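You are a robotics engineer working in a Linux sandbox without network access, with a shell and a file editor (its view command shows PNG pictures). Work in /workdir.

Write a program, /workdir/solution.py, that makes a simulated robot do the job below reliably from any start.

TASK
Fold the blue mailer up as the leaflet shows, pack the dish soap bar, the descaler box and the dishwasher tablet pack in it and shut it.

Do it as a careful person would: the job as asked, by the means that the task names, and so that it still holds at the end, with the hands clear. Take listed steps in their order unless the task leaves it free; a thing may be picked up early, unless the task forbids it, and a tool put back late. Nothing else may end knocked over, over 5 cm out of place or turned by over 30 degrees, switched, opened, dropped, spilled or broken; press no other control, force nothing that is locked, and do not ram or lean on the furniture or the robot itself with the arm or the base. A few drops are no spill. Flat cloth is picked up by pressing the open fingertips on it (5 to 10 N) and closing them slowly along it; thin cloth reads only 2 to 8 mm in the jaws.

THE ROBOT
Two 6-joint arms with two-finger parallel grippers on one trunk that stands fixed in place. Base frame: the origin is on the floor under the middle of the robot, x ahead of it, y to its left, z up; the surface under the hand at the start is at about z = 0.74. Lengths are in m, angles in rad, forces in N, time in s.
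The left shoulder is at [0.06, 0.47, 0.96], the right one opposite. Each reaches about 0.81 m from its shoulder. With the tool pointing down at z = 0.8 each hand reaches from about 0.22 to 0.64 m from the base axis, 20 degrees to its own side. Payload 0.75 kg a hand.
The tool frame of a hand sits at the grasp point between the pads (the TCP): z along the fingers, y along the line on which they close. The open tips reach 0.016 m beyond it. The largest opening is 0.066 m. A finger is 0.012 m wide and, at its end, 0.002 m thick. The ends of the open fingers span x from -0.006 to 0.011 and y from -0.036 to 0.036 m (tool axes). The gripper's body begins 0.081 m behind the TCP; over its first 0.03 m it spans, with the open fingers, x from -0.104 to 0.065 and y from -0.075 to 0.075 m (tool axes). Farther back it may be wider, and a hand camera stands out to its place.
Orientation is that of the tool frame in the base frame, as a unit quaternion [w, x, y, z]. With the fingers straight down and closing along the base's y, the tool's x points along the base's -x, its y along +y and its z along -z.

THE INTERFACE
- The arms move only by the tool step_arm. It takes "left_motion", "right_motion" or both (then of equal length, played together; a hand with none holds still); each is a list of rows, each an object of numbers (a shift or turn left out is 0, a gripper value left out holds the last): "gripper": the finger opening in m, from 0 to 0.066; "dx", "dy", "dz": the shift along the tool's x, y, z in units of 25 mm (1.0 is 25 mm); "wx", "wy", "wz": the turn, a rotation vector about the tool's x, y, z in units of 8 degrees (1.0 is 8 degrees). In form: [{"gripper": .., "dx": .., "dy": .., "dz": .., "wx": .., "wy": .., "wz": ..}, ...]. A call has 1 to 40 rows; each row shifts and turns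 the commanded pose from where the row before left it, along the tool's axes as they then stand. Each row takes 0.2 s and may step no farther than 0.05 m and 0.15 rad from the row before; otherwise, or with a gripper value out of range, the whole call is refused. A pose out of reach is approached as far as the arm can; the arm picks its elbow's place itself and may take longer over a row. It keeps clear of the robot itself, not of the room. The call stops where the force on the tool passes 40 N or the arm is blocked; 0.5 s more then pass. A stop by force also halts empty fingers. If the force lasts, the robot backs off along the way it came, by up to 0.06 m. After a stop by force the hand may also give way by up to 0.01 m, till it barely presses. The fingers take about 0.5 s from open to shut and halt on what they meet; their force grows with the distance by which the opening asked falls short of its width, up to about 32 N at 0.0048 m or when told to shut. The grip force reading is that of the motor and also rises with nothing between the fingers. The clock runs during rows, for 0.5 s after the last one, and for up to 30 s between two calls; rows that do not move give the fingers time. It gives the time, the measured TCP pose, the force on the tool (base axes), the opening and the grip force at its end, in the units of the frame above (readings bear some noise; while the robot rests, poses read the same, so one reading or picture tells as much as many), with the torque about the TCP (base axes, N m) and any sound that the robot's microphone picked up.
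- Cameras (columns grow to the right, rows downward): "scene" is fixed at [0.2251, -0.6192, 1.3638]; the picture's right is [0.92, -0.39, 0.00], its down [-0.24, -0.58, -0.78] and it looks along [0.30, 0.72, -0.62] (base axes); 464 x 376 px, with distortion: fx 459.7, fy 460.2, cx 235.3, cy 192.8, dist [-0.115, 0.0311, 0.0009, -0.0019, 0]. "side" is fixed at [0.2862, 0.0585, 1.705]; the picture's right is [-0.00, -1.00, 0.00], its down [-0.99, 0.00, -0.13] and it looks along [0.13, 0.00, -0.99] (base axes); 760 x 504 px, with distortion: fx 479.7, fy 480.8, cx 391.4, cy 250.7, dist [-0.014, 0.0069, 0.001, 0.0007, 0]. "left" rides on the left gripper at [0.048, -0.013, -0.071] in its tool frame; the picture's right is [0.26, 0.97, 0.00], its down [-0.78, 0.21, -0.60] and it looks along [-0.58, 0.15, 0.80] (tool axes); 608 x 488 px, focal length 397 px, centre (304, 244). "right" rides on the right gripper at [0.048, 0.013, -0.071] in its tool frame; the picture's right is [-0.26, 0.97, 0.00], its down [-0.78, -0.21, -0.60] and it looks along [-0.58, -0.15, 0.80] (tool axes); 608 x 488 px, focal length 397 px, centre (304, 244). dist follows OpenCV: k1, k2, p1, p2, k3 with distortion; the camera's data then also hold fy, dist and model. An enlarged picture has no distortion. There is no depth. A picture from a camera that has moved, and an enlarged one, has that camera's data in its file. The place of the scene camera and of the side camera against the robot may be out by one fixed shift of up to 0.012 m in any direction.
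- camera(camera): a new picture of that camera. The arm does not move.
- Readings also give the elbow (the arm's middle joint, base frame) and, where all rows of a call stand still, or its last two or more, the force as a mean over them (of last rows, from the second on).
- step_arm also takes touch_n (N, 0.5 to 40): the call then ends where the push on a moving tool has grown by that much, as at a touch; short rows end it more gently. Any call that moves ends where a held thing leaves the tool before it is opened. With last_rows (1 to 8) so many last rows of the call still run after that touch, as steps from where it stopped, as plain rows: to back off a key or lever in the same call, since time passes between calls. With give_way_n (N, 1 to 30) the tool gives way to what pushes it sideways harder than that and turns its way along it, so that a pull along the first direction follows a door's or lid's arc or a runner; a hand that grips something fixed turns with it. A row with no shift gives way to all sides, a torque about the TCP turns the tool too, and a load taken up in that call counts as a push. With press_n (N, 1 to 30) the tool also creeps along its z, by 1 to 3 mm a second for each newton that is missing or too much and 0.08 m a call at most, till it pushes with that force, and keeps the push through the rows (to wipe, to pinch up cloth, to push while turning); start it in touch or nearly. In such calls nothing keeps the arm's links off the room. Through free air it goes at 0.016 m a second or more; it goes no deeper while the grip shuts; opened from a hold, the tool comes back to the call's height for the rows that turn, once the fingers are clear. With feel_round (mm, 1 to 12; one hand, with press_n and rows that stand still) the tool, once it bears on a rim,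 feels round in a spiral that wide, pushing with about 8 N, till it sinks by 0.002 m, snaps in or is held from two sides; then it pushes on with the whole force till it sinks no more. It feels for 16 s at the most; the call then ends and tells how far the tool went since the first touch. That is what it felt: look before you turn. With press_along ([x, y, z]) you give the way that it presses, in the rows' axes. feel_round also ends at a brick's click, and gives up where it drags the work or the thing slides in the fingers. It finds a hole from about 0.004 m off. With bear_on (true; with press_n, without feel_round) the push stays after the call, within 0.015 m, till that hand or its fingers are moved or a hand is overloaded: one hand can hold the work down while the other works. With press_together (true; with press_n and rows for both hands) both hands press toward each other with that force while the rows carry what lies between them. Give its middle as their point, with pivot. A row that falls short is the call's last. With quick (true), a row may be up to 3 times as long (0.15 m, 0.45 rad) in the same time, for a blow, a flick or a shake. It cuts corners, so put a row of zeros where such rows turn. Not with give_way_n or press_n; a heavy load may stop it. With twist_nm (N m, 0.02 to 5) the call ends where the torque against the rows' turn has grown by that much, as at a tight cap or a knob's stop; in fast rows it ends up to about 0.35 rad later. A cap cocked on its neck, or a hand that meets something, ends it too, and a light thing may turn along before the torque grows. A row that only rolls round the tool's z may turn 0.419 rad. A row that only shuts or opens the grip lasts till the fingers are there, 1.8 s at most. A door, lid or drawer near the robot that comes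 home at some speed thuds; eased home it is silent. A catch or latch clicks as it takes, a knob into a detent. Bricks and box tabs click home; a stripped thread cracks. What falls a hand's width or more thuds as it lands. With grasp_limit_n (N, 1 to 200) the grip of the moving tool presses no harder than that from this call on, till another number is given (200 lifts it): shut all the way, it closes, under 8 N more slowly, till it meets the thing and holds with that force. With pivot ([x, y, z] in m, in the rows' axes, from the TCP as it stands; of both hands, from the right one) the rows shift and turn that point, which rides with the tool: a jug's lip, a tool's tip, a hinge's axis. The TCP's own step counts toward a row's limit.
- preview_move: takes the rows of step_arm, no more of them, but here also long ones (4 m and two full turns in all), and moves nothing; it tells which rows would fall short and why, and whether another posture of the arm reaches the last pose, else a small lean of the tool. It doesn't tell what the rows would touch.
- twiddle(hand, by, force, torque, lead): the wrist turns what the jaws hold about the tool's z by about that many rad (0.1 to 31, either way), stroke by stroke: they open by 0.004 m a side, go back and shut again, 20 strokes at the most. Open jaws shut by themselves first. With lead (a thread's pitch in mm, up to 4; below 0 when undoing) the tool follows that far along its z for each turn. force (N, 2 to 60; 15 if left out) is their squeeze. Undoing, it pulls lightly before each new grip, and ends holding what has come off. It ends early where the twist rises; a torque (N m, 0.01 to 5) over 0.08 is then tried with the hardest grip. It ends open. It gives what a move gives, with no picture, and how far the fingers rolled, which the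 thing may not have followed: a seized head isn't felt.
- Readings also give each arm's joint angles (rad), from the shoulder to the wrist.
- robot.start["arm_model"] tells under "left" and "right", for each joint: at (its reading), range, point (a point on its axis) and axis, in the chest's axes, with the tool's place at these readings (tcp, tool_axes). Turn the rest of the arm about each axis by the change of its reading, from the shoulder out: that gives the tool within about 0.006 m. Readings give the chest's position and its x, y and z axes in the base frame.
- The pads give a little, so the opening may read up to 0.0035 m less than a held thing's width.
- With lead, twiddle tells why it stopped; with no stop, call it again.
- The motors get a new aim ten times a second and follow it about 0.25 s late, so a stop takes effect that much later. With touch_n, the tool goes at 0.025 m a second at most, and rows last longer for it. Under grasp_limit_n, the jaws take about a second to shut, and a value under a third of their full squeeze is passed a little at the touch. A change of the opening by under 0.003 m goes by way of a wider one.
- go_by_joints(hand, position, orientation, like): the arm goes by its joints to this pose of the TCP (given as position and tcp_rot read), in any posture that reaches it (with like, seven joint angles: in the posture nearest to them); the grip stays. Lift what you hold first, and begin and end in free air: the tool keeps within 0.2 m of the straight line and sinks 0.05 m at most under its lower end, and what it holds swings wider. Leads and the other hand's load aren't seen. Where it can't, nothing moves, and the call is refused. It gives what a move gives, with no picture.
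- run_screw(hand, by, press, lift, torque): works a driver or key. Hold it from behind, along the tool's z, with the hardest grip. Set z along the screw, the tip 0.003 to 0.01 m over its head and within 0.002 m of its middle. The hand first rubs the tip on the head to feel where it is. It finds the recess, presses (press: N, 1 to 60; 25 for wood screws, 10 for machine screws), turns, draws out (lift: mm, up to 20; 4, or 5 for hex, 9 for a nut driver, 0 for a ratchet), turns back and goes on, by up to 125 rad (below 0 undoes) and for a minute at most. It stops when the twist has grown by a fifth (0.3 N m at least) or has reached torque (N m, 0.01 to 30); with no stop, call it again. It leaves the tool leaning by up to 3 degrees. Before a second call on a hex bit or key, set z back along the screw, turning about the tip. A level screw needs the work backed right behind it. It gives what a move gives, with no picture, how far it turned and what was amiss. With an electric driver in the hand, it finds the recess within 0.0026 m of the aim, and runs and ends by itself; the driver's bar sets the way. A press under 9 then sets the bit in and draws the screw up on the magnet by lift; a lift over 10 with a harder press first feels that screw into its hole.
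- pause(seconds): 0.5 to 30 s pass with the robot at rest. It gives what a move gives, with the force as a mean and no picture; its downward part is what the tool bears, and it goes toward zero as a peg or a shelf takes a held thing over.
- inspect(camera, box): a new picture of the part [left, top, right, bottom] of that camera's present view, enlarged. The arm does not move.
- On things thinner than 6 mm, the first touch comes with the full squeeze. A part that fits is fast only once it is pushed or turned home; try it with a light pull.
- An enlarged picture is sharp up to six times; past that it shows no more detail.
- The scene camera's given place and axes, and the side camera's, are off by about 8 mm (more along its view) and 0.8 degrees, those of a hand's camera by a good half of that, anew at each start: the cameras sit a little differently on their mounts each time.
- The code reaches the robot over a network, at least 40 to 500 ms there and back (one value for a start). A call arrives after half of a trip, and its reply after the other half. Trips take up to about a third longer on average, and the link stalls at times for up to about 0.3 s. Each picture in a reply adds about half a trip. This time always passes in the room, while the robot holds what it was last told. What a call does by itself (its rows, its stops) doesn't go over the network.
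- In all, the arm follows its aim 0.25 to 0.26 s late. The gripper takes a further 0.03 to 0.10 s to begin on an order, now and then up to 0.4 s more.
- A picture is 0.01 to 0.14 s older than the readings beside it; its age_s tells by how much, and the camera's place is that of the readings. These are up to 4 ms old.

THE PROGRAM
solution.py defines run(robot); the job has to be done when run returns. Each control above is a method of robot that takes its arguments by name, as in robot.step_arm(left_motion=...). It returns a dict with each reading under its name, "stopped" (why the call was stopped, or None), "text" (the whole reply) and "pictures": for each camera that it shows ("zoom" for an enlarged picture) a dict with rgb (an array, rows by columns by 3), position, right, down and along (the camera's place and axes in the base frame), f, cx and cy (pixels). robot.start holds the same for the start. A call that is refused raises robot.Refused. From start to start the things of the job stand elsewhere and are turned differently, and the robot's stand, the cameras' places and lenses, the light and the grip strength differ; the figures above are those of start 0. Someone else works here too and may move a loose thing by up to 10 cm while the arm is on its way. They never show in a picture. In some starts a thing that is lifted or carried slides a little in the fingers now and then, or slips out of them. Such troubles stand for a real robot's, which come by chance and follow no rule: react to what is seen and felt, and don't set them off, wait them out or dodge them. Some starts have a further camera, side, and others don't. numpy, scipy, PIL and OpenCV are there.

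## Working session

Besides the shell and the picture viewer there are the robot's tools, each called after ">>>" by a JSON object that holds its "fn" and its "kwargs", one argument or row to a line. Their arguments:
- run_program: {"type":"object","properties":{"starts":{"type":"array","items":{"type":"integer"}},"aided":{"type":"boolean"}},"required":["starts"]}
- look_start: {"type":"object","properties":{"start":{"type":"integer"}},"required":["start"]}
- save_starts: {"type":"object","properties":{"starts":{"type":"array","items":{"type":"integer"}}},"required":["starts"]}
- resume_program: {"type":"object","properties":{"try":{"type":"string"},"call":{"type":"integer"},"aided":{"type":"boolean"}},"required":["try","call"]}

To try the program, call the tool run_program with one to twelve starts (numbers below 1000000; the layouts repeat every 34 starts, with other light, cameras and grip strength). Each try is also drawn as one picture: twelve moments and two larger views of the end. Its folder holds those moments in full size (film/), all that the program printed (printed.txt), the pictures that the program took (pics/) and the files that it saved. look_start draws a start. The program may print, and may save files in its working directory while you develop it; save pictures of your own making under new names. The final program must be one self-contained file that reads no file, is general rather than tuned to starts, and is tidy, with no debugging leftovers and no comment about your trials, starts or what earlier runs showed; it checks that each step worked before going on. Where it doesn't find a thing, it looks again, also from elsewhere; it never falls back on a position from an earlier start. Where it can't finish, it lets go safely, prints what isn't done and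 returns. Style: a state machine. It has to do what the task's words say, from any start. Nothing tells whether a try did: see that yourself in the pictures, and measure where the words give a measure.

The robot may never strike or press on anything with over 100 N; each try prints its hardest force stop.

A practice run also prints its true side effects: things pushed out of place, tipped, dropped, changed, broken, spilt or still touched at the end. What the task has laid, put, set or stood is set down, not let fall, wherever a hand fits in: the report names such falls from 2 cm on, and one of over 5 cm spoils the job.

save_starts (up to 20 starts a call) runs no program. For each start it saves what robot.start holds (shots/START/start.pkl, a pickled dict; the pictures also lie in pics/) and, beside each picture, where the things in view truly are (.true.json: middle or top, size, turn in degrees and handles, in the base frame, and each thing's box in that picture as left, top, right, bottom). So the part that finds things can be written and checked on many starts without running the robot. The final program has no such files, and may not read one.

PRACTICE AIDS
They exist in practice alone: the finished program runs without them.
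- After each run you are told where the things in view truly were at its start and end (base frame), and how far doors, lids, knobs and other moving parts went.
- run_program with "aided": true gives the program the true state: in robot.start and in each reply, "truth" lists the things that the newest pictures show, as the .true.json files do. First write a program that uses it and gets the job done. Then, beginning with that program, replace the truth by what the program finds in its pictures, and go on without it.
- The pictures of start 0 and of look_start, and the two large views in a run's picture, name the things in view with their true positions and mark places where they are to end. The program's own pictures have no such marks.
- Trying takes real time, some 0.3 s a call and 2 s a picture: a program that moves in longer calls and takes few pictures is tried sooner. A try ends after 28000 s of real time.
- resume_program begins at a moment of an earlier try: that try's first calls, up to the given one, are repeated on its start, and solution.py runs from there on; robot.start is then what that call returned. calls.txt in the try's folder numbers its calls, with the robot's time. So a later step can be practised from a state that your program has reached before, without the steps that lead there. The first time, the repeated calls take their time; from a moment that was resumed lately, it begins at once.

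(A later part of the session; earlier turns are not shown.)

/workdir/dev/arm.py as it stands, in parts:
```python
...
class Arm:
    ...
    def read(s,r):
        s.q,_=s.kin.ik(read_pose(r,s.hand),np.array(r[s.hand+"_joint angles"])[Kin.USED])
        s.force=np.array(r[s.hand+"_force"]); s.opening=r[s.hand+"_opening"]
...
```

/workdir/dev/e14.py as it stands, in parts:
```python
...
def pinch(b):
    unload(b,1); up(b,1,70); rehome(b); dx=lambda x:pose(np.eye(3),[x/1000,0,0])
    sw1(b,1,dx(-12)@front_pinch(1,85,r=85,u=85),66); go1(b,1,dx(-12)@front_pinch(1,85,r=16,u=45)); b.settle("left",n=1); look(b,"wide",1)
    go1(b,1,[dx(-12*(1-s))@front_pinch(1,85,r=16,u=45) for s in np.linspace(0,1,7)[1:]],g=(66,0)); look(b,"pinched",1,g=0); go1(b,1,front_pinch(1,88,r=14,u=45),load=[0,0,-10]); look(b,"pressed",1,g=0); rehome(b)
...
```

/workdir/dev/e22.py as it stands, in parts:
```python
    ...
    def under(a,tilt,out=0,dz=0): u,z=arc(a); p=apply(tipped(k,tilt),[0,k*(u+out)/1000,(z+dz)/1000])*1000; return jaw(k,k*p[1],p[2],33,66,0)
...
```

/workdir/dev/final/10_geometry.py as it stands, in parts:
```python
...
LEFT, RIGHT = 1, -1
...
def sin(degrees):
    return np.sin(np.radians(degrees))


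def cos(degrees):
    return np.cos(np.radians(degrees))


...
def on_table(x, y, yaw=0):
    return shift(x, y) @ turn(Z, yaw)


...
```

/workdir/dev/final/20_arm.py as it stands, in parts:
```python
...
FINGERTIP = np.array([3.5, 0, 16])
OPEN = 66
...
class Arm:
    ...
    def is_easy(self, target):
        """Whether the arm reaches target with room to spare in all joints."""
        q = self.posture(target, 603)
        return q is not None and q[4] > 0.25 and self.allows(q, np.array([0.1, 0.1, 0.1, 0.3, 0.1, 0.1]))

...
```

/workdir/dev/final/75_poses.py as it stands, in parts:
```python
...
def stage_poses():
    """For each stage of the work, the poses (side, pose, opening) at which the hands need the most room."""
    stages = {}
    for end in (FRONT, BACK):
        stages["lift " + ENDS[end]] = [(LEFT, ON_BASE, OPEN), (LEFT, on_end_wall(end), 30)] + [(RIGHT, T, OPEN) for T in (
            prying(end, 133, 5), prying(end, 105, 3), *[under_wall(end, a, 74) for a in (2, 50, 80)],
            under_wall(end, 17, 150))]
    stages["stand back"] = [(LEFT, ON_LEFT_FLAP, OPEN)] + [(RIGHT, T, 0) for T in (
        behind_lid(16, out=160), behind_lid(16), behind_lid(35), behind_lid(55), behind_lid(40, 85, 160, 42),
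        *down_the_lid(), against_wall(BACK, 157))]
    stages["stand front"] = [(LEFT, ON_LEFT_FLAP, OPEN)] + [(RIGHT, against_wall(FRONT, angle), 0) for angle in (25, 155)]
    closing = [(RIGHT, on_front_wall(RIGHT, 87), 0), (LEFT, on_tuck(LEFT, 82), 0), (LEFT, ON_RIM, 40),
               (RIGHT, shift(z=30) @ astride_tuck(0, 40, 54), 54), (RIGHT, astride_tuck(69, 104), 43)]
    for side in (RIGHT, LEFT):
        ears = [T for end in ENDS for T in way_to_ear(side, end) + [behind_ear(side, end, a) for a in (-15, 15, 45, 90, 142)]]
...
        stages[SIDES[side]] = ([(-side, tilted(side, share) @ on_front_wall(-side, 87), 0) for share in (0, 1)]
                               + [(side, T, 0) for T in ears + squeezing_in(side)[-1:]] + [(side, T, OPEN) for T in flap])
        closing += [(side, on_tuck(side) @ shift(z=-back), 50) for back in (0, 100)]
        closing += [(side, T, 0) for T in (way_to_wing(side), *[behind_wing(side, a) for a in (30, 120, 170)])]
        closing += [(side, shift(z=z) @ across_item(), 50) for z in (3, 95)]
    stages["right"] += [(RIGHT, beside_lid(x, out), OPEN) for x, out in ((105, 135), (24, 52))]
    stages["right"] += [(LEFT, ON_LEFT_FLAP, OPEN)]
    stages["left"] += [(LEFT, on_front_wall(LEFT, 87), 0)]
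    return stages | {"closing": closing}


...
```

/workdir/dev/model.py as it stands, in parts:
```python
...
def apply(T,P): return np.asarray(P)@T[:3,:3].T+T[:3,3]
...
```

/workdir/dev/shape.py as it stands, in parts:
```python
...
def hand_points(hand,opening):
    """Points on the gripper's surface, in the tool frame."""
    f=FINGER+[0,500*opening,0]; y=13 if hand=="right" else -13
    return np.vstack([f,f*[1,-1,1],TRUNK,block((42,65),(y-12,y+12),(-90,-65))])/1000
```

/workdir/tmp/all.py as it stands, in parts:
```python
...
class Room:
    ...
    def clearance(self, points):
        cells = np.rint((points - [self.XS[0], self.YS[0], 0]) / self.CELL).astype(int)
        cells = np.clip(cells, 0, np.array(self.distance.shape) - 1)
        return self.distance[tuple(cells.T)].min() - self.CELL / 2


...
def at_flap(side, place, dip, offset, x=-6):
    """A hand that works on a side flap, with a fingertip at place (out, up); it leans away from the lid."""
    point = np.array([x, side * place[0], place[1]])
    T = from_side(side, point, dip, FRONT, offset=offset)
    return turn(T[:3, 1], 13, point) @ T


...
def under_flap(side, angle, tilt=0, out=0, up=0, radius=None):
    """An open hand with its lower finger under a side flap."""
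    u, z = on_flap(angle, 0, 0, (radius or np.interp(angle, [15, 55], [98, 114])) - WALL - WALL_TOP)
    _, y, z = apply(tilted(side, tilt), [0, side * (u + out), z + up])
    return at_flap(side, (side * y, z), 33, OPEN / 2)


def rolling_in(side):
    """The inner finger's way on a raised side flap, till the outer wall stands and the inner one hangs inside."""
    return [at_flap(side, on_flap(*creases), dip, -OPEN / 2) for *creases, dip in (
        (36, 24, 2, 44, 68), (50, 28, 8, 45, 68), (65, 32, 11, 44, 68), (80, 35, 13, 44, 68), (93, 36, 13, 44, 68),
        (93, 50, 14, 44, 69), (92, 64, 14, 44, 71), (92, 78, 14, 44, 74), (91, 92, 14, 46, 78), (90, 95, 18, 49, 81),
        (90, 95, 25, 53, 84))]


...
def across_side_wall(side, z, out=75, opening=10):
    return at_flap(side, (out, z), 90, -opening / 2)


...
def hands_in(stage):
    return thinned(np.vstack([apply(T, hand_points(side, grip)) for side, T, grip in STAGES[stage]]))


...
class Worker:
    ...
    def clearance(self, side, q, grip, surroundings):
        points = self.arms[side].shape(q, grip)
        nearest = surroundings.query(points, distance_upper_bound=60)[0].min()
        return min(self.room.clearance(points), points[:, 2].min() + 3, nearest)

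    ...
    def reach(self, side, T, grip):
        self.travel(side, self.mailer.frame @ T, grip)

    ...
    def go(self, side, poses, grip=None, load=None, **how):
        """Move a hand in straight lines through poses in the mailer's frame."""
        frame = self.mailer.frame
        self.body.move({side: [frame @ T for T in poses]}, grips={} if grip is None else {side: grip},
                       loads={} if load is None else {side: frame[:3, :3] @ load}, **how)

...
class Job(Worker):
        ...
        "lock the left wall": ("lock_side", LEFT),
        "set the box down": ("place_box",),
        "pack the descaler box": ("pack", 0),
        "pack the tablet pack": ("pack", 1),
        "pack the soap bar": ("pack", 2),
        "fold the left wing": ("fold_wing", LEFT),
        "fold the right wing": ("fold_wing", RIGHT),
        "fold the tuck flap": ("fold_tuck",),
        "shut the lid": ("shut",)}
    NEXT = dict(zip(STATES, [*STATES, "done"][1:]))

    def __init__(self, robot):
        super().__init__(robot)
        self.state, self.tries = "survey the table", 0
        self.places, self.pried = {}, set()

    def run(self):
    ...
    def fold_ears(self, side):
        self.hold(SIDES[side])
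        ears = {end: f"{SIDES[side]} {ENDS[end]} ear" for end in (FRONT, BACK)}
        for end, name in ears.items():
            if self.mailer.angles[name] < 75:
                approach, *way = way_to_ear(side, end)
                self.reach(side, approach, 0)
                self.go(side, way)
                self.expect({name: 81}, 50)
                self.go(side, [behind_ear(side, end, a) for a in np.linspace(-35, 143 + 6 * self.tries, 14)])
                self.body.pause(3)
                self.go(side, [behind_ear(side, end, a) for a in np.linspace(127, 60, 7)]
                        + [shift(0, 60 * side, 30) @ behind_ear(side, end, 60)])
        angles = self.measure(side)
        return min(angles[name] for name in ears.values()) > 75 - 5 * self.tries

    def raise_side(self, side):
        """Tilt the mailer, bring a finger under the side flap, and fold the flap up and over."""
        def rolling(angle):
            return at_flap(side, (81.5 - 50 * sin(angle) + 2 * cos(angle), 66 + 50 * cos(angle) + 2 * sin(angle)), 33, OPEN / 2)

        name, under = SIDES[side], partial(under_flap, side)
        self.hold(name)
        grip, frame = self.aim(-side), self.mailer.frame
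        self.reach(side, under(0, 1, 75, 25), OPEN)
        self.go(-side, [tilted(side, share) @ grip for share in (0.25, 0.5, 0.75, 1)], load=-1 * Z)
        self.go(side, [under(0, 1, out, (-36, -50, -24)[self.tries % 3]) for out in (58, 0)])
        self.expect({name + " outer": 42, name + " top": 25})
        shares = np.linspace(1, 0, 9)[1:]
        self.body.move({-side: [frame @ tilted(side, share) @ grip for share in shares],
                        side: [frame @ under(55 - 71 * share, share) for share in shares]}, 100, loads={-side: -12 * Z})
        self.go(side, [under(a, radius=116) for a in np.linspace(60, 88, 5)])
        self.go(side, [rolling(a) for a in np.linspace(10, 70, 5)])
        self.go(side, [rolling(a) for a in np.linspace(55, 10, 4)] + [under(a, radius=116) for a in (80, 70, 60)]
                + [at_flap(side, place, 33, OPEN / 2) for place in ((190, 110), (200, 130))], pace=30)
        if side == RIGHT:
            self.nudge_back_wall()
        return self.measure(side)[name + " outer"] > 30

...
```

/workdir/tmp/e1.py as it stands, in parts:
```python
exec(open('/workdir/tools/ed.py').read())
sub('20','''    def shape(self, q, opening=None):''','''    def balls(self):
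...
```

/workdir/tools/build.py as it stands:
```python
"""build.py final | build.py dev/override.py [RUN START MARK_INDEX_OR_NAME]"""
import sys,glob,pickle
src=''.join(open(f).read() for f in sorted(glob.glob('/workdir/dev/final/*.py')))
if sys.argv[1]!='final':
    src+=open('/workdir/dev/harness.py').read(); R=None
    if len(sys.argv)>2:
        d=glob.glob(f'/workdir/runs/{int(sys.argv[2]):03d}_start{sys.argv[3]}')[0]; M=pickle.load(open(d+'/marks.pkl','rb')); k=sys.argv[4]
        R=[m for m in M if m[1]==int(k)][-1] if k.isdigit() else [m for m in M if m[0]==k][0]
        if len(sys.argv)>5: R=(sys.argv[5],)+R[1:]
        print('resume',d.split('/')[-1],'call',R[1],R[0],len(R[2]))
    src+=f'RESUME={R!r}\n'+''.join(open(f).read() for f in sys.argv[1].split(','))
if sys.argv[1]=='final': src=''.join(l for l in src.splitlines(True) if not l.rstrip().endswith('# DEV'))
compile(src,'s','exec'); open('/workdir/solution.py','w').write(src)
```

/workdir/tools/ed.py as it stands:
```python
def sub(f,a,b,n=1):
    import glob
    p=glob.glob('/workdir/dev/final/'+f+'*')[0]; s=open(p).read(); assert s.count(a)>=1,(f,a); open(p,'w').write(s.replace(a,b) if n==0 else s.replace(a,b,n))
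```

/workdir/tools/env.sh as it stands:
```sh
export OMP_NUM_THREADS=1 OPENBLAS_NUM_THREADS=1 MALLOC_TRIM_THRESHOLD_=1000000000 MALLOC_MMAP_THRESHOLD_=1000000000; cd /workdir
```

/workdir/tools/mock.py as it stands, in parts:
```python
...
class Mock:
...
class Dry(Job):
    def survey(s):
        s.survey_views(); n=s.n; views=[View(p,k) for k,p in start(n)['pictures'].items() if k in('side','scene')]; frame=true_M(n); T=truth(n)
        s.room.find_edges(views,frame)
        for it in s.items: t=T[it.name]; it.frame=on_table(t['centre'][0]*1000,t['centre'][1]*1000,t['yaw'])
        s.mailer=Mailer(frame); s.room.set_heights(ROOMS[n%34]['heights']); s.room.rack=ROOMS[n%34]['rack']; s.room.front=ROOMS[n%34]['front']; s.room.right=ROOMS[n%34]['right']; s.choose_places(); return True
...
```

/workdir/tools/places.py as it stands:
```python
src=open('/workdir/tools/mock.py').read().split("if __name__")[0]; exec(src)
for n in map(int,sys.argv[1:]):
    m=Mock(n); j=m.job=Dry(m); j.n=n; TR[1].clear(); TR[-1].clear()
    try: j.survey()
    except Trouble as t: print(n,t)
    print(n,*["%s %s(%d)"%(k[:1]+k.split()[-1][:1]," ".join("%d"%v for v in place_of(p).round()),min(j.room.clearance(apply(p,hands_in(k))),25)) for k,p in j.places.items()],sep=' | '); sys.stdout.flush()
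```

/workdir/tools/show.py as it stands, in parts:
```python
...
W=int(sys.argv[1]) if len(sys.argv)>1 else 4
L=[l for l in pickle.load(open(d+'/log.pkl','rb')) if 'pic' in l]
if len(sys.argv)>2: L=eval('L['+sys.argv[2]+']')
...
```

```bash
cd /workdir; . tools/env.sh; python3 - <<'E'
exec(open('/workdir/tools/ed.py').read())
sub('75','''def rolling_in(side):''','''def way_under_flap(side, lower=0):
    """The open hand's way in under a side flap of the tilted mailer, which sags in the other hand's pinch."""
    depth = (38 if side == RIGHT else 50) + lower
    return [under_flap(side, 0, 1, out, up) for out, up in ((75, 25), (52, -depth), (0, -depth))]


def rolling_in(side):''')
sub('75',"""flap = [under_flap(side, 0, 1, 75, 25), under_flap(side, 0, 1, 58, -36), at_flap(side, (200, 130), 33, OPEN / 2),
                at_flap(side, (192, 98), 68, -OPEN / 2), *rolling_in(side), across_side_wall(side, 12)]""",
"""flap = [*way_under_flap(side), at_flap(side, (200, 130), 33, OPEN / 2), at_flap(side, (192, 98), 68, -OPEN / 2),
                *rolling_in(side), across_side_wall(side, 12)]""")
sub('90',"""        self.reach(side, under(0, 1, 75, 25), OPEN)
""","""        approach, *way = way_under_flap(side, (0, 12, -14)[self.tries % 3])
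        self.reach(side, approach, OPEN)
""")
sub('90',"""        self.go(side, [under(0, 1, out, (-36, -50, -24)[self.tries % 3]) for out in (58, 0)])
""","""        self.go(side, way)
""")
import pickle,glob
for d in sorted(glob.glob('/workdir/runs/080_*'))+sorted(glob.glob('/workdir/runs/077_*')):
    try: L=pickle.load(open(d+'/log.pkl','rb'))
    except Exception as e: print(d,e); continue
    print(d[-12:],[("%.0f+%.0f"%(e['result'][1]['back'],e['result'][1]['lid'])) for e in L if e['kind']=='track' and e['state']=='shut the lid' and 'result' in e])
E
python3 tools/places.py 3 7 8 12 > tmp/pl0.txt 2>&1 & python3 tools/places.py 14 23 28 0 > tmp/pl1.txt 2>&1; wait; cat tmp/pl0.txt tmp/pl1.txt
```

```text
080_start219 ['90+-0', '89+-0', '91+84']
080_start223 ['88+-0', '88+0', '92+95']
080_start224 ['89+0', '88+1', '92+92']
080_start225 ['87+1', '87+1', '91+93']
080_start226 ['87+0', '87+2', '91+92']
080_start227 ['88+-0', '87+1', '92+92']
080_start228 ['88+-1', '87+1', '92+84']
080_start245 ['87+1', '87+1', '91+83', '91+84', '91+83', '91+83']
077_start204 ['88+-1', '87+1', '92+85']
077_start205 ['88+0', '87+2', '92+85']
077_start206 ['88+-1', '87+0', '92+90']
077_start207 ['87+1', '87+1', '91+85']
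077_start208 ['88+-0', '87+1', '91+92']
077_start209 ['87+1', '87+1', '91+85']
077_start210 ['89+0', '88+1', '91+90']
077_start211 []
077_start212 ['88+0', '88+1', '91+84']
077_start213 ['87+1', '91+84']
3 | ll 365 -130 0(12) | cc 335 -70 0(12) | sb 365 -130 0(25) | lf 365 -80 0(25) | lb 345 -40 0(25) | sf 365 -130 0(25) | rr 425 -50 -10(25)
7 | ll 415 -100 10(15) | cc 335 -80 -10(15) | sb 395 -70 0(25) | lf 395 -70 0(25) | lb 365 -20 0(25) | sf 395 -70 0(25) | rr 415 -30 -10(23)
8 | ll 375 -80 0(18) | cc 375 -50 0(17) | sb 365 -70 -20(9) | lf 385 -40 -10(23) | lb 355 -10 -10(25) | sf 365 -70 -20(25) | rr 365 20 0(12)
12 | ll 375 -80 0(17) | cc 375 -50 0(18) | sb 335 -50 0(22) | lf 355 -30 0(23) | lb 355 -30 0(25) | sf 375 -80 0(25) | rr 415 -60 -10(25)
14 | ll 435 -60 10(2) | cc 415 -30 0(25) | sb 385 -50 0(25) | lf 385 -50 0(25) | lb 365 -20 0(25) | sf 385 -50 0(25) | rr 395 20 0(22)
23 | ll 365 -120 0(12) | cc 365 -60 0(25) | sb 365 -120 0(25) | lf 325 -80 10(19) | lb 315 -50 10(25) | sf 365 -120 0(25) | rr 425 -50 -10(25)
28 | ll 375 -100 0(17) | cc 335 -70 0(15) | sb 375 -100 0(25) | lf 375 -60 0(25) | lb 365 -20 0(25) | sf 375 -100 0(25) | rr 415 -60 -10(25)
0 | ll 375 -10 0(22) | cc 375 -10 0(25) | sb 365 0 0(25) | lf 365 0 0(25) | lb 365 0 0(25) | sf 365 0 0(25) | rr 375 10 0(22)
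```

```bash
cd /workdir; . tools/env.sh; python3 - <<'E'
exec(open('/workdir/tools/ed.py').read())
sub('75',"flap = [*way_under_flap(side), at_flap","flap = [*way_under_flap(side)[:2], at_flap")
E
(python3 tools/places.py 3 7 14 23; python3 tools/audit.py 3 7 14 23 8 12 28 1 | grep -v "park\|{}") > tmp/pl0.txt 2>&1 & (N=1 python3 tools/mock.py 14 7 23 3| grep -v park) > tmp/pl1.txt 2>&1; wait; cat tmp/pl0.txt tmp/pl1.txt | cut -c1-250
```

```text
3 | ll 365 -130 0(12) | cc 335 -70 0(12) | sb 365 -130 0(25) | lf 365 -80 0(25) | lb 345 -40 0(25) | sf 365 -130 0(25) | rr 425 -50 -10(25)
7 | ll 415 -100 10(15) | cc 335 -80 -10(15) | sb 395 -70 0(25) | lf 395 -70 0(25) | lb 365 -20 0(25) | sf 395 -70 0(25) | rr 415 -30 -10(23)
14 | ll 435 -60 10(2) | cc 415 -30 0(25) | sb 385 -50 0(25) | lf 385 -50 0(25) | lb 365 -20 0(25) | sf 385 -50 0(25) | rr 395 20 0(22)
23 | ll 365 -120 0(12) | cc 365 -60 0(25) | sb 365 -120 0(25) | lf 325 -80 10(19) | lb 315 -50 10(25) | sf 365 -120 0(25) | rr 425 -50 -10(25)
start 14 [394. -69. -10.] front 180 right -405 rack 325.0
    [435 -60  10] [415 -30   0] [385 -50   0] [385 -50   0] [365 -20   0] [385 -50   0] [395  20   0] cal 31 calls 452 pics 301 t 1287 cpu 19
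     fold the left ears in fold_ears leaflet -8
     raise the left wall raise_side leaflet -8
start 7 [ 298. -124.   -1.] front 200 right -495 rack 255.0
    [ 415 -100   10] [335 -80 -10] [395 -70   0] [395 -70   0] [365 -20   0] [395 -70   0] [415 -30 -10] cal 26 calls 436 pics 290 t 1271 cpu 19
     raise the left wall raise_side q5 10
start 23 [284. -29. -17.] front 195 right -340 rack 400.0
    [ 365 -120    0] [365 -60   0] [ 365 -120    0] [325 -80  10] [315 -50  10] [ 365 -120    0] [425 -50 -10] cal 32 calls 415 pics 286 t 1209 cpu 16
start 3 [ 325. -175.   12.] front 195 right -495 rack 245.0
    [ 365 -130    0] [335 -70   0] [ 365 -130    0] [365 -80   0] [345 -40   0] [ 365 -130    0] [425 -50 -10] cal 27 calls 446 pics 290 t 1309 cpu 25
```

```bash
cd /workdir; . tools/env.sh; cat > tmp/q.py <<'E'
src=open('/workdir/tools/mock.py').read().split("if __name__")[0]; exec(src)
for n,pl in ((14,(415,-100,10)),(7,(415,-100,10)),(3,(365,-130,0))):
    m=Mock(n); j=m.job=Dry(m); j.n=n; j.choose_places=lambda:None; j.survey(); F=on_table(*pl); a=j.arms[LEFT]
    print(n,round(j.room.clearance(apply(F,hands_in('left')))),end=': ')
    for o,u in ((75,25),(70,25),(58,-32),(58,-36),(52,-50),(48,-50),(44,-50),(48,-46)):
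        T=F@under_flap(LEFT,0,1,o,u); print((o,u),round(j.room.clearance(apply(T,hand_points(LEFT,OPEN)))),int(a.is_easy(T)),end='; ')
    print()
for o,u in ((75,25),(58,-32),(52,-50),(46,-50),(0,-50)): 
    T=under_flap(LEFT,0,1,o,u); print(o,u,apply(T,FINGERTIP+33*Y).round(),apply(T,FINGERTIP-33*Y).round())
for t in (14,18,20): print(t,-94.7+302*cos(t),302*sin(t))
E
python3 tmp/q.py
```

```text
14 -8: (75, 25) 14 1; (70, 25) 16 1; (58, -32) 8 1; (58, -36) 8 1; (52, -50) -8 1; (48, -50) 2 1; (44, -50) 2 1; (48, -46) 4 1; 
7 16: (75, 25) 56 1; (70, 25) 58 1; (58, -32) 18 1; (58, -36) 16 1; (52, -50) 16 1; (48, -50) 18 1; (44, -50) 20 1; (48, -46) 18 1; 
3 12: (75, 25) 62 1; (70, 25) 64 1; (58, -32) 18 1; (58, -36) 16 1; (52, -50) 16 1; (48, -50) 20 1; (44, -50) 24 1; (48, -46) 20 1; 
75 25 [ -6. 191. 200.] [ -6. 227. 145.]
58 -32 [ -6. 195. 141.] [ -6. 231.  85.]
52 -50 [ -6. 195. 122.] [ -6. 231.  66.]
46 -50 [ -6. 190. 120.] [ -6. 226.  64.]
0 -50 [ -6. 147. 104.] [ -6. 183.  48.]
14 198.32930933535096 73.06041247109965
18 192.51906792113635 93.32313230123411
20 189.08717147734438 103.29008328435195
```

```bash
cd /workdir; . tools/env.sh; python3 - <<'E'
exec(open('/workdir/tools/ed.py').read())
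sub('75',"""    depth = (38 if side == RIGHT else 50) + lower
    return [under_flap(side, 0, 1, out, up) for out, up in ((75, 25), (52, -depth), (0, -depth))]""",
"""    beyond, depth = (55, 38) if side == RIGHT else (43, 48)
    return [under_flap(side, 0, 1, out, up) for out, up in ((75, 25), (beyond, -depth - lower), (0, -depth - lower))]""")
E
(python3 tools/places.py 3 7 14 23) > tmp/pl0.txt 2>&1 & (N=1 python3 tools/mock.py 14 | grep -v park) > tmp/pl1.txt 2>&1; wait; cat tmp/pl0.txt tmp/pl1.txt | cut -c1-250
```

```text
3 | ll 365 -120 0(12) | cc 335 -70 0(12) | sb 365 -120 0(25) | lf 365 -80 0(25) | lb 345 -40 0(25) | sf 365 -120 0(25) | rr 425 -50 -10(25)
7 | ll 415 -100 10(18) | cc 335 -80 -10(15) | sb 395 -70 0(25) | lf 395 -70 0(25) | lb 365 -20 0(25) | sf 395 -70 0(25) | rr 415 -30 -10(23)
14 | ll 355 -90 0(2) | cc 365 -60 0(17) | sb 355 -90 0(25) | lf 355 -90 0(23) | lb 345 -40 0(25) | sf 355 -90 0(25) | rr 415 -60 -10(25)
23 | ll 365 -120 0(12) | cc 365 -60 0(25) | sb 365 -120 0(25) | lf 325 -80 10(19) | lb 315 -50 10(25) | sf 365 -120 0(25) | rr 425 -50 -10(25)
start 14 [394. -69. -10.] front 180 right -405 rack 325.0
    [355 -90   0] [365 -60   0] [355 -90   0] [355 -90   0] [345 -40   0] [355 -90   0] [415 -60 -10] cal 30 calls 429 pics 294 t 1249 cpu 18
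     fold the left ears in fold_ears plate 2
     fold the left ears in fold_ears leaflet -8
     raise the left wall raise_side leaflet -8
     lock the left wall lock_side leaflet 8
     fold the left wing fold_wing leaflet -10
     fold the left wing look leaflet -10
```

```bash
cd /workdir; python3 tools/build.py final; grep -n "DEV\|open(\|pickle\|truth" solution.py | head; cp -r dev/final tmp/final_081; cp solution.py tmp/solution_081.py
```

```text
(no output)
```

>>> {"fn": "run_program", "kwargs": {
  "starts": [252,229,230,231,232,233,234,235,236,237]
}}

```text
start 252: the program ran to its end; ended at 1306 s after 795 calls; force stops 0; side effects: none; picture: runs/081_start252/film.png
truly, at the start (base frame, m): blue mailer middle [0.394, -0.069, 0.741], turned -100.0 degrees; dish soap bar middle [0.365, 0.248, 0.749], turned -129.0 degrees; blue mailer inside top [0.398, -0.07, 0.743], turned -100.0 degrees; descaler box middle [0.454, 0.27, 0.748], turned 73.0 degrees; dishwasher tablet pack middle [0.479, -0.317, 0.748], turned 47.0 degrees; blue mailer left inner wall middle [0.425, 0.112, 0.741], turned to -0.0 degrees (shut 90.0, open 0.0); blue mailer left wall top middle [0.419, 0.078, 0.741], turned to -0.0 degrees (shut 90.0, open 0.0); blue mailer right outer wall middle [0.374, -0.183, 0.741], turned to -0.0 degrees (shut 90.0, open 0.0); blue mailer right wall top middle [0.368, -0.217, 0.741], turned to -0.0 degrees (shut 90.0, open 0.0); vent tube middle [0.472, 0.375, 0.8], turned -90.0 degrees; blue mailer right inner wall middle [0.362, -0.25, 0.741], turned to -0.0 degrees (shut 90.0, open 0.0); blue mailer right front ear middle [0.302, -0.154, 0.741], turned to -0.0 degrees (shut 90.0, open 0.0); blue mailer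 left outer wall middle [0.413, 0.044, 0.741], turned to -0.0 degrees (shut 90.0, open 0.0); blue mailer right back ear middle [0.451, -0.18, 0.741], turned to 0.0 degrees (shut 90.0, open 0.0); blue mailer left front ear middle [0.336, 0.042, 0.741], turned to -0.0 degrees (shut 90.0, open 0.0); vent tube middle [0.542, 0.375, 0.8], turned -90.0 degrees
truly, at the end (base frame, m): blue mailer middle [0.377, -0.026, 0.741], turned -88.0 degrees; dish soap bar middle [0.38, -0.024, 0.769], turned -178.0 degrees; blue mailer inside top [0.381, -0.026, 0.743], turned -88.0 degrees; descaler box middle [0.383, 0.006, 0.751], turned -2.0 degrees; dishwasher tablet pack middle [0.379, -0.051, 0.751], turned 2.0 degrees; vent tube middle [0.472, 0.375, 0.8], turned -90.0 degrees; vent tube middle [0.542, 0.375, 0.8], turned -90.0 degrees; blue mailer right wall top middle [0.379, -0.106, 0.805], turned to 84.1 degrees (shut 90.0, open 0.0); bottle teat middle [0.452, 0.465, 0.758], turned -90.0 degrees; vent tube middle [0.612, 0.375, 0.8], turned -90.0 degrees; blue mailer right outer wall middle [0.379, -0.11, 0.773], turned to 89.6 degrees (shut 90.0, open 0.0); blue mailer right front ear middle [0.353, -0.107, 0.772], turned to 89.4 degrees (shut 90.0, open 0.0); blue mailer right inner wall middle [0.379, -0.103, 0.775], turned to 95.2 degrees (shut 90.0, open 0.0); blue mailer right lid wing middle [0.381, -0.094, 0.78], turned to 99.3 degrees (shut 90.0, open 0.0); blue mailer right back ear middle [0.404, -0.105, 0.771], turned to 89.4 degrees (shut 90.0, open 0.0); bottle teat middle [0.537, 0.465, 0.758], turned -90.0 degrees
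truly, parts that move: blue mailer left inner wall turns from 90 (shut) to 0 (open) degrees: -0 at the start, -0 to 110.4 on the way, 84.4 at the end; blue mailer left wall top turns from 90 (shut) to 0 (open) degrees: -0 at the start, -0.2 to 99.4 on the way, 95 at the end; blue mailer right outer wall turns from 90 (shut) to 0 (open) degrees: -0 at the start, -0.1 to 90.4 on the way, 89.6 at the end; blue mailer right wall top turns from 90 (shut) to 0 (open) degrees: -0 at the start, -0 to 99.2 on the way, 84.1 at the end; blue mailer right inner wall turns from 90 (shut) to 0 (open) degrees: -0 at the start, -0 to 110.3 on the way, 95.2 at the end; blue mailer right front ear turns from 90 (shut) to 0 (open) degrees: -0 at the start, -60.8 to 139.5 on the way, 89.4 at the end; blue mailer left outer wall turns from 90 (shut) to 0 (open) degrees: -0 at the start, -0.2 to 90.3 on the way, 89.6 at the end; blue mailer right back ear turns from 90 (shut) to 0 (open) degrees: 0 at the start, -48.3 to 143.3 on the way, 89.4 at the end

start 229: the program ran to its end; ended at 1193 s after 830 calls; force stops 0; side effects: none; picture: runs/081_start229/film.png
truly, at the start (base frame, m): blue mailer middle [0.411, 0.124, 0.741], turned -86.0 degrees; dish soap bar middle [0.555, 0.294, 0.749], turned -164.0 degrees; blue mailer inside top [0.415, 0.124, 0.743], turned -86.0 degrees; descaler box middle [0.541, 0.393, 0.748], turned 26.0 degrees; dishwasher tablet pack middle [0.551, -0.158, 0.748], turned -160.0 degrees; blue mailer right front ear middle [0.344, 0.019, 0.741], turned to -0.0 degrees (shut 90.0, open 0.0); vent tube middle [0.472, 0.475, 0.8], turned -90.0 degrees; blue mailer right wall top middle [0.423, -0.025, 0.741], turned to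 -0.0 degrees (shut 90.0, open 0.0); blue mailer right inner wall middle [0.425, -0.059, 0.741], turned to -0.0 degrees (shut 90.0, open 0.0); blue mailer right outer wall middle [0.42, 0.009, 0.741], turned to -0.0 degrees (shut 90.0, open 0.0); vent tube middle [0.542, 0.475, 0.8], turned -90.0 degrees; blue mailer front wall middle [0.335, 0.118, 0.741], turned to 0.0 degrees (shut 90.0, open 0.0); blue mailer right back ear middle [0.494, 0.031, 0.741], turned to 0.0 degrees (shut 90.0, open 0.0); blue mailer left inner wall middle [0.397, 0.307, 0.741], turned to -0.0 degrees (shut 90.0, open 0.0); blue mailer left wall top middle [0.399, 0.273, 0.741], turned to -0.0 degrees (shut 90.0, open 0.0); blue mailer left outer wall middle [0.402, 0.239, 0.741], turned to -0.0 degrees (shut 90.0, open 0.0)
truly, at the end (base frame, m): blue mailer middle [0.377, -0.017, 0.741], turned -87.0 degrees; dish soap bar middle [0.38, -0.016, 0.769], turned -178.0 degrees; blue mailer inside top [0.381, -0.017, 0.743], turned -87.0 degrees; descaler box middle [0.379, 0.021, 0.751], turned 2.0 degrees; dishwasher tablet pack middle [0.382, -0.039, 0.751], turned -178.0 degrees; vent tube middle [0.472, 0.475, 0.8], turned -90.0 degrees; vent tube middle [0.542, 0.475, 0.8], turned -90.0 degrees; blue mailer right wall top middle [0.381, -0.097, 0.805], turned to 84.3 degrees (shut 90.0, open 0.0); blue mailer right outer wall middle [0.382, -0.1, 0.773], turned to 89.6 degrees (shut 90.0, open 0.0); blue mailer right front ear middle [0.353, -0.098, 0.773], turned to 89.3 degrees (shut 90.0, open 0.0); blue mailer right inner wall middle [0.381, -0.093, 0.775], turned to 95.0 degrees (shut 90.0, open 0.0); blue mailer right lid wing middle [0.383, -0.085, 0.78], turned to 98.8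 degrees (shut 90.0, open 0.0); blue mailer right back ear middle [0.407, -0.096, 0.771], turned to 89.4 degrees (shut 90.0, open 0.0); vent tube middle [0.612, 0.475, 0.8], turned -90.0 degrees; blue mailer left wall top middle [0.373, 0.063, 0.805], turned to 81.4 degrees (shut 90.0, open 0.0); blue mailer left outer wall middle [0.373, 0.066, 0.773], turned to 89.6 degrees (shut 90.0, open 0.0)
truly, parts that move: blue mailer right front ear turns from 90 (shut) to 0 (open) degrees: -0 at the start, -43.8 to 135.3 on the way, 89.3 at the end; blue mailer right wall top turns from 90 (shut) to 0 (open) degrees: -0 at the start, -0.7 to 96.6 on the way, 84.3 at the end; blue mailer right inner wall turns from 90 (shut) to 0 (open) degrees: -0 at the start, -0 to 111.7 on the way, 95 at the end; blue mailer right outer wall turns from 90 (shut) to 0 (open) degrees: -0 at the start, -0.1 to 90.4 on the way, 89.6 at the end; blue mailer front wall turns from 90 (shut) to 0 (open) degrees: 0 at the start, -0.1 to 153.5 on the way, 84.7 at the end; blue mailer right back ear turns from 90 (shut) to 0 (open) degrees: 0 at the start, -43.6 to 138.4 on the way, 89.4 at the end; blue mailer left inner wall turns from 90 (shut) to 0 (open) degrees: -0 at the start, -0 to 112.3 on the way, 97.9 at the end; blue mailer left wall top turns from 90 (shut) to 0 (open) degrees: -0 at the start, -0 to 97.1 on the way, 81.4 at the end

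start 230: the program ran to its end; ended at 1105 s after 772 calls; force stops 0; side effects: none; picture: runs/081_start230/film.png
truly, at the start (base frame, m): blue mailer middle [0.299, -0.033, 0.741], turned -103.0 degrees; dish soap bar middle [0.544, 0.171, 0.749], turned 92.0 degrees; blue mailer inside top [0.303, -0.034, 0.743], turned -103.0 degrees; descaler box middle [0.509, 0.271, 0.748], turned -156.0 degrees; dishwasher tablet pack middle [0.328, -0.313, 0.748], turned -129.0 degrees; blue mailer right back ear middle [0.35, -0.147, 0.741], turned to 0.0 degrees (shut 90.0, open 0.0); blue mailer right lid wing middle [0.426, -0.16, 0.741], turned to 0.0 degrees (shut 90.0, open 0.0); blue mailer right outer wall middle [0.274, -0.145, 0.741], turned to -0.0 degrees (shut 90.0, open 0.0); blue mailer right wall top middle [0.266, -0.179, 0.741], turned to -0.0 degrees (shut 90.0, open 0.0); blue mailer right inner wall middle [0.258, -0.212, 0.741], turned to -0.0 degrees (shut 90.0, open 0.0); blue mailer back wall middle [0.375, -0.051, 0.741], turned to -0.0 degrees (shut 90.0, open 0.0); blue mailer lid middle [0.448, -0.067, 0.741], turned to -0.0 degrees (shut 90.0, open 0.0); blue mailer left inner wall middle [0.341, 0.146, 0.741], turned to -0.0 degrees (shut 90.0, open 0.0); blue mailer tuck flap middle [0.518, -0.084, 0.741], turned to -0.0 degrees (shut 90.0, open 0.0); blue mailer left wall top middle [0.333, 0.113, 0.741], turned to -0.0 degrees (shut 90.0, open 0.0); blue mailer right front ear middle [0.204, -0.113, 0.741], turned to -0.0 degrees (shut 90.0, open 0.0)
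truly, at the end (base frame, m): blue mailer middle [0.364, -0.032, 0.741], turned -89.0 degrees; dish soap bar middle [0.366, -0.032, 0.769], turned -179.0 degrees; blue mailer inside top [0.368, -0.032, 0.743], turned -89.0 degrees; descaler box middle [0.367, 0.001, 0.751], turned 179.0 degrees; dishwasher tablet pack middle [0.368, -0.054, 0.751], turned 1.0 degrees; vent tube middle [0.372, 0.375, 0.8], turned -90.0 degrees; vent tube middle [0.442, 0.375, 0.8], turned -90.0 degrees; vent tube middle [0.512, 0.375, 0.8], turned -90.0 degrees; bottle teat middle [0.352, 0.465, 0.758], turned -90.0 degrees; blue mailer right wall top middle [0.365, -0.113, 0.805], turned to 82.1 degrees (shut 90.0, open 0.0); bottle teat middle [0.437, 0.465, 0.758], turned -90.0 degrees; blue mailer right outer wall middle [0.365, -0.116, 0.773], turned to 89.6 degrees (shut 90.0, open 0.0); blue mailer right inner wall middle [0.365, -0.109, 0.775], turned to 97.2 degrees (shut 90.0, open 0.0); blue mailer right front ear middle [0.338, -0.113, 0.772], turned to 89.4 degrees (shut 90.0, open 0.0); blue mailer right lid wing middle [0.367, -0.101, 0.78], turned to 98.7 degrees (shut 90.0, open 0.0); bottle teat middle [0.522, 0.465, 0.758], turned -90.0 degrees
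truly, parts that move: blue mailer right back ear turns from 90 (shut) to 0 (open) degrees: 0 at the start, -42.7 to 142.2 on the way, 89.3 at the end; blue mailer right lid wing turns from 90 (shut) to 0 (open) degrees: 0 at the start, 0 to 172 on the way, 98.7 at the end; blue mailer right outer wall turns from 90 (shut) to 0 (open) degrees: -0 at the start, -0.1 to 90.4 on the way, 89.6 at the end; blue mailer right wall top turns from 90 (shut) to 0 (open) degrees: -0 at the start, -0 to 97.8 on the way, 82.1 at the end; blue mailer right inner wall turns from 90 (shut) to 0 (open) degrees: -0 at the start, -0 to 112.1 on the way, 97.2 at the end; blue mailer back wall turns from 90 (shut) to 0 (open) degrees: -0 at the start, -0 to 153.3 on the way, 91.2 at the end; blue mailer lid turns from 90 (shut) to 0 (open) degrees: -0 at the start, -0.3 to 91.8 on the way, 91.6 at the end; blue mailer left inner wall turns from 90 (shut) to 0 (open) degrees: -0 at the start, -0 to 109.9 on the way, 84.3 at the end
pack the tablet pack: the dishwasher tablet pack has been moved

start 231: the program ran to its end; ended at 1097 s after 734 calls; force stops 0; side effects: none; picture: runs/081_start231/film.png
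truly, at the start (base frame, m): blue mailer middle [0.401, -0.06, 0.741], turned -110.0 degrees; dish soap bar middle [0.39, 0.299, 0.749], turned -152.0 degrees; blue mailer inside top [0.405, -0.061, 0.743], turned -110.0 degrees; descaler box middle [0.604, 0.176, 0.748], turned 92.0 degrees; dishwasher tablet pack middle [0.614, -0.265, 0.748], turned -138.0 degrees; blue mailer right outer wall middle [0.361, -0.167, 0.741], turned to -0.0 degrees (shut 90.0, open 0.0); blue mailer right wall top middle [0.349, -0.2, 0.741], turned to -0.0 degrees (shut 90.0, open 0.0); blue mailer right back ear middle [0.437, -0.179, 0.741], turned to 0.0 degrees (shut 90.0, open 0.0); blue mailer right inner wall middle [0.337, -0.232, 0.741], turned to -0.0 degrees (shut 90.0, open 0.0); blue mailer right front ear middle [0.296, -0.127, 0.741], turned to -0.0 degrees (shut 90.0, open 0.0); blue mailer back wall middle [0.474, -0.087, 0.741], turned to -0.0 degrees (shut 90.0, open 0.0); blue mailer right lid wing middle [0.511, -0.201, 0.741], turned to 0.0 degrees (shut 90.0, open 0.0); blue mailer front wall middle [0.33, -0.033, 0.741], turned to 0.0 degrees (shut 90.0, open 0.0); blue mailer lid middle [0.544, -0.113, 0.741], turned to -0.0 degrees (shut 90.0, open 0.0); blue mailer left front ear middle [0.366, 0.06, 0.741], turned to -0.0 degrees (shut 90.0, open 0.0); blue mailer left back ear middle [0.507, 0.007, 0.741], turned to 0.0 degrees (shut 90.0, open 0.0)
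truly, at the end (base frame, m): blue mailer middle [0.375, -0.012, 0.741], turned -89.0 degrees; dish soap bar middle [0.377, -0.01, 0.769], turned -179.0 degrees; blue mailer inside top [0.379, -0.012, 0.743], turned -89.0 degrees; descaler box middle [0.379, 0.016, 0.751], turned -180.0 degrees; dishwasher tablet pack middle [0.379, -0.036, 0.751], turned -179.0 degrees; vent tube middle [0.472, 0.375, 0.8], turned -90.0 degrees; vent tube middle [0.542, 0.375, 0.8], turned -90.0 degrees; bottle teat middle [0.452, 0.465, 0.758], turned -90.0 degrees; vent tube middle [0.612, 0.375, 0.8], turned -90.0 degrees; blue mailer right wall top middle [0.377, -0.092, 0.805], turned to 84.3 degrees (shut 90.0, open 0.0); blue mailer left wall top middle [0.374, 0.068, 0.805], turned to 82.6 degrees (shut 90.0, open 0.0); blue mailer right outer wall middle [0.377, -0.095, 0.773], turned to 89.6 degrees (shut 90.0, open 0.0); bottle teat middle [0.537, 0.465, 0.758], turned -90.0 degrees; blue mailer right front ear middle [0.348, -0.093, 0.773], turned to 89.3 degrees (shut 90.0, open 0.0); blue mailer right inner wall middle [0.377, -0.088, 0.775], turned to 95.0 degrees (shut 90.0, open 0.0); blue mailer right back ear middle [0.402, -0.092, 0.771], turned to 89.4 degrees (shut 90.0, open 0.0)
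truly, parts that move: blue mailer right outer wall turns from 90 (shut) to 0 (open) degrees: -0 at the start, -0.1 to 90.4 on the way, 89.6 at the end; blue mailer right wall top turns from 90 (shut) to 0 (open) degrees: -0 at the start, -0 to 97.4 on the way, 84.3 at the end; blue mailer right back ear turns from 90 (shut) to 0 (open) degrees: 0 at the start, -40.4 to 143.5 on the way, 89.4 at the end; blue mailer right inner wall turns from 90 (shut) to 0 (open) degrees: -0 at the start, -0 to 111.4 on the way, 95 at the end; blue mailer right front ear turns from 90 (shut) to 0 (open) degrees: -0 at the start, -44.2 to 140 on the way, 89.3 at the end; blue mailer back wall turns from 90 (shut) to 0 (open) degrees: -0 at the start, -0 to 152.7 on the way, 91.2 at the end; blue mailer right lid wing turns from 90 (shut) to 0 (open) degrees: 0 at the start, 0 to 172 on the way, 98.9 at the end; blue mailer front wall turns from 90 (shut) to 0 (open) degrees: 0 at the start, -0.1 to 153.7 on the way, 84.5 at the end

start 232: the program ran to its end; ended at 1437 s after 908 calls; force stops 0; side effects: none; picture: runs/081_start232/film.png
truly, at the start (base frame, m): blue mailer middle [0.416, -0.161, 0.741], turned -92.0 degrees; dish soap bar middle [0.324, 0.159, 0.749], turned -132.0 degrees; blue mailer inside top [0.42, -0.161, 0.743], turned -92.0 degrees; descaler box middle [0.515, 0.147, 0.748], turned 40.0 degrees; dishwasher tablet pack middle [0.559, -0.353, 0.748], turned 127.0 degrees; blue mailer left inner wall middle [0.423, 0.022, 0.741], turned to -0.0 degrees (shut 90.0, open 0.0); blue mailer left wall top middle [0.422, -0.011, 0.741], turned to -0.0 degrees (shut 90.0, open 0.0); blue mailer left front ear middle [0.344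, -0.059, 0.741], turned to -0.0 degrees (shut 90.0, open 0.0); blue mailer left outer wall middle [0.42, -0.046, 0.741], turned to -0.0 degrees (shut 90.0, open 0.0); vent tube middle [0.422, 0.275, 0.8], turned -90.0 degrees; blue mailer right wall top middle [0.41, -0.311, 0.741], turned to -0.0 degrees (shut 90.0, open 0.0); blue mailer left back ear middle [0.495, -0.065, 0.741], turned to 0.0 degrees (shut 90.0, open 0.0); blue mailer right inner wall middle [0.409, -0.345, 0.741], turned to -0.0 degrees (shut 90.0, open 0.0); blue mailer right outer wall middle [0.411, -0.276, 0.741], turned to -0.0 degrees (shut 90.0, open 0.0); blue mailer right front ear middle [0.337, -0.258, 0.741], turned to -0.0 degrees (shut 90.0, open 0.0); blue mailer front wall middle [0.339, -0.158, 0.741], turned to 0.0 degrees (shut 90.0, open 0.0)
truly, at the end (base frame, m): blue mailer middle [0.344, -0.084, 0.741], turned -87.0 degrees; dish soap bar middle [0.319, 0.375, 0.749], turned 30.0 degrees; blue mailer inside top [0.348, -0.084, 0.743], turned -87.0 degrees; descaler box middle [0.346, -0.057, 0.751], turned 4.0 degrees; dishwasher tablet pack middle [0.345, -0.109, 0.751], turned -177.0 degrees; vent tube middle [0.422, 0.275, 0.8], turned -90.0 degrees; blue mailer right lid wing middle [0.401, -0.177, 0.847], turned to 0.1 degrees (shut 90.0, open 0.0); vent tube middle [0.492, 0.275, 0.8], turned -90.0 degrees; bottle teat middle [0.402, 0.365, 0.758], turned -90.0 degrees; blue mailer right wall top middle [0.347, -0.165, 0.805], turned to 83.9 degrees (shut 90.0, open 0.0); blue mailer tuck flap middle [0.402, -0.082, 0.92], turned to 0.0 degrees (shut 90.0, open 0.0); vent tube middle [0.562, 0.275, 0.8], turned -90.0 degrees; bottle teat middle [0.487, 0.365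, 0.758], turned -90.0 degrees; blue mailer right outer wall middle [0.348, -0.168, 0.773], turned to 89.5 degrees (shut 90.0, open 0.0); blue mailer right back ear middle [0.375, -0.163, 0.773], turned to 89.3 degrees (shut 90.0, open 0.0); blue mailer right inner wall middle [0.347, -0.161, 0.775], turned to 95.4 degrees (shut 90.0, open 0.0)
truly, parts that move: blue mailer left inner wall turns from 90 (shut) to 0 (open) degrees: -0 at the start, -0 to 111 on the way, 97.3 at the end; blue mailer left wall top turns from 90 (shut) to 0 (open) degrees: -0 at the start, -0.1 to 98.8 on the way, 82 at the end; blue mailer left front ear turns from 90 (shut) to 0 (open) degrees: -0 at the start, -48.7 to 136.9 on the way, 89.3 at the end; blue mailer left outer wall turns from 90 (shut) to 0 (open) degrees: -0 at the start, -0.2 to 90.3 on the way, 89.6 at the end; blue mailer right wall top turns from 90 (shut) to 0 (open) degrees: -0 at the start, -0 to 98.7 on the way, 83.9 at the end; blue mailer left back ear turns from 90 (shut) to 0 (open) degrees: 0 at the start, -44.9 to 145.5 on the way, 89.3 at the end; blue mailer right inner wall turns from 90 (shut) to 0 (open) degrees: -0 at the start, -0 to 110.5 on the way, 95.4 at the end; blue mailer right outer wall turns from 90 (shut) to 0 (open) degrees: -0 at the start, -0.1 to 90.4 on the way, 89.5 at the end
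lay the blank straight: the descaler box has slipped out of the fingers
while letting go: stopped in row 2 (left hand): the held thing left the tool; the commanded pose is now the measured one
pack the descaler box: the descaler box has been moved
pack the soap bar: the left arm cannot reach [338. -84. 109.]
pack the soap bar: the left arm cannot reach [338. -84. 109.]
pack the soap bar: the left arm cannot reach [338. -84. 109.]
pack the soap bar: the left arm cannot reach [325. -85. 126.]
Not done: pack the soap bar, fold the left wing, fold the right wing, fold the tuck flap, shut the lid

start 233: the program ran to its end; ended at 1103 s after 765 calls; force stops 0; side effects: none; picture: runs/081_start233/film.png
truly, at the start (base frame, m): blue mailer middle [0.372, -0.028, 0.741], turned -89.0 degrees; dish soap bar middle [0.312, 0.285, 0.749], turned 25.0 degrees; blue mailer inside top [0.376, -0.028, 0.743], turned -89.0 degrees; descaler box middle [0.491, 0.157, 0.748], turned -125.0 degrees; dishwasher tablet pack middle [0.589, -0.192, 0.748], turned -11.0 degrees; vent tube middle [0.422, 0.375, 0.8], turned -90.0 degrees; vent tube middle [0.492, 0.375, 0.8], turned -90.0 degrees; blue mailer right wall top middle [0.373, -0.178, 0.741], turned to -0.0 degrees (shut 90.0, open 0.0); blue mailer right inner wall middle [0.373, -0.212, 0.741], turned to -0.0 degrees (shut 90.0, open 0.0); blue mailer right outer wall middle [0.373, -0.143, 0.741], turned to -0.0 degrees (shut 90.0, open 0.0); blue mailer right back ear middle [0.448, -0.127, 0.741], turned to 0.0 degrees (shut 90.0, open 0.0); vent tube middle [0.562, 0.375, 0.8], turned -90.0 degrees; blue mailer right front ear middle [0.297, -0.128, 0.741], turned to -0.0 degrees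 (shut 90.0, open 0.0); blue mailer right lid wing middle [0.524, -0.121, 0.741], turned to 0.0 degrees (shut 90.0, open 0.0); blue mailer left inner wall middle [0.37, 0.156, 0.741], turned to -0.0 degrees (shut 90.0, open 0.0); blue mailer back wall middle [0.449, -0.027, 0.741], turned to -0.0 degrees (shut 90.0, open 0.0)
truly, at the end (base frame, m): blue mailer middle [0.368, -0.03, 0.741], turned -92.0 degrees; dish soap bar middle [0.372, -0.03, 0.769], turned 178.0 degrees; blue mailer inside top [0.372, -0.03, 0.743], turned -92.0 degrees; descaler box middle [0.375, -0.006, 0.751], turned 178.0 degrees; dishwasher tablet pack middle [0.37, -0.052, 0.751], turned -2.0 degrees; vent tube middle [0.422, 0.375, 0.8], turned -90.0 degrees; vent tube middle [0.492, 0.375, 0.8], turned -90.0 degrees; vent tube middle [0.562, 0.375, 0.8], turned -90.0 degrees; bottle teat middle [0.402, 0.465, 0.758], turned -90.0 degrees; blue mailer right wall top middle [0.366, -0.11, 0.805], turned to 82.1 degrees (shut 90.0, open 0.0); bottle teat middle [0.487, 0.465, 0.758], turned -90.0 degrees; blue mailer right outer wall middle [0.366, -0.113, 0.773], turned to 89.6 degrees (shut 90.0, open 0.0); blue mailer right inner wall middle [0.366, -0.106, 0.775], turned to 97.2 degrees (shut 90.0, open 0.0); blue mailer right back ear middle [0.391, -0.11, 0.771], turned to 89.4 degrees (shut 90.0, open 0.0); blue mailer right front ear middle [0.337, -0.109, 0.773], turned to 89.3 degrees (shut 90.0, open 0.0); blue mailer right lid wing middle [0.369, -0.098, 0.78], turned to 98.6 degrees (shut 90.0, open 0.0)
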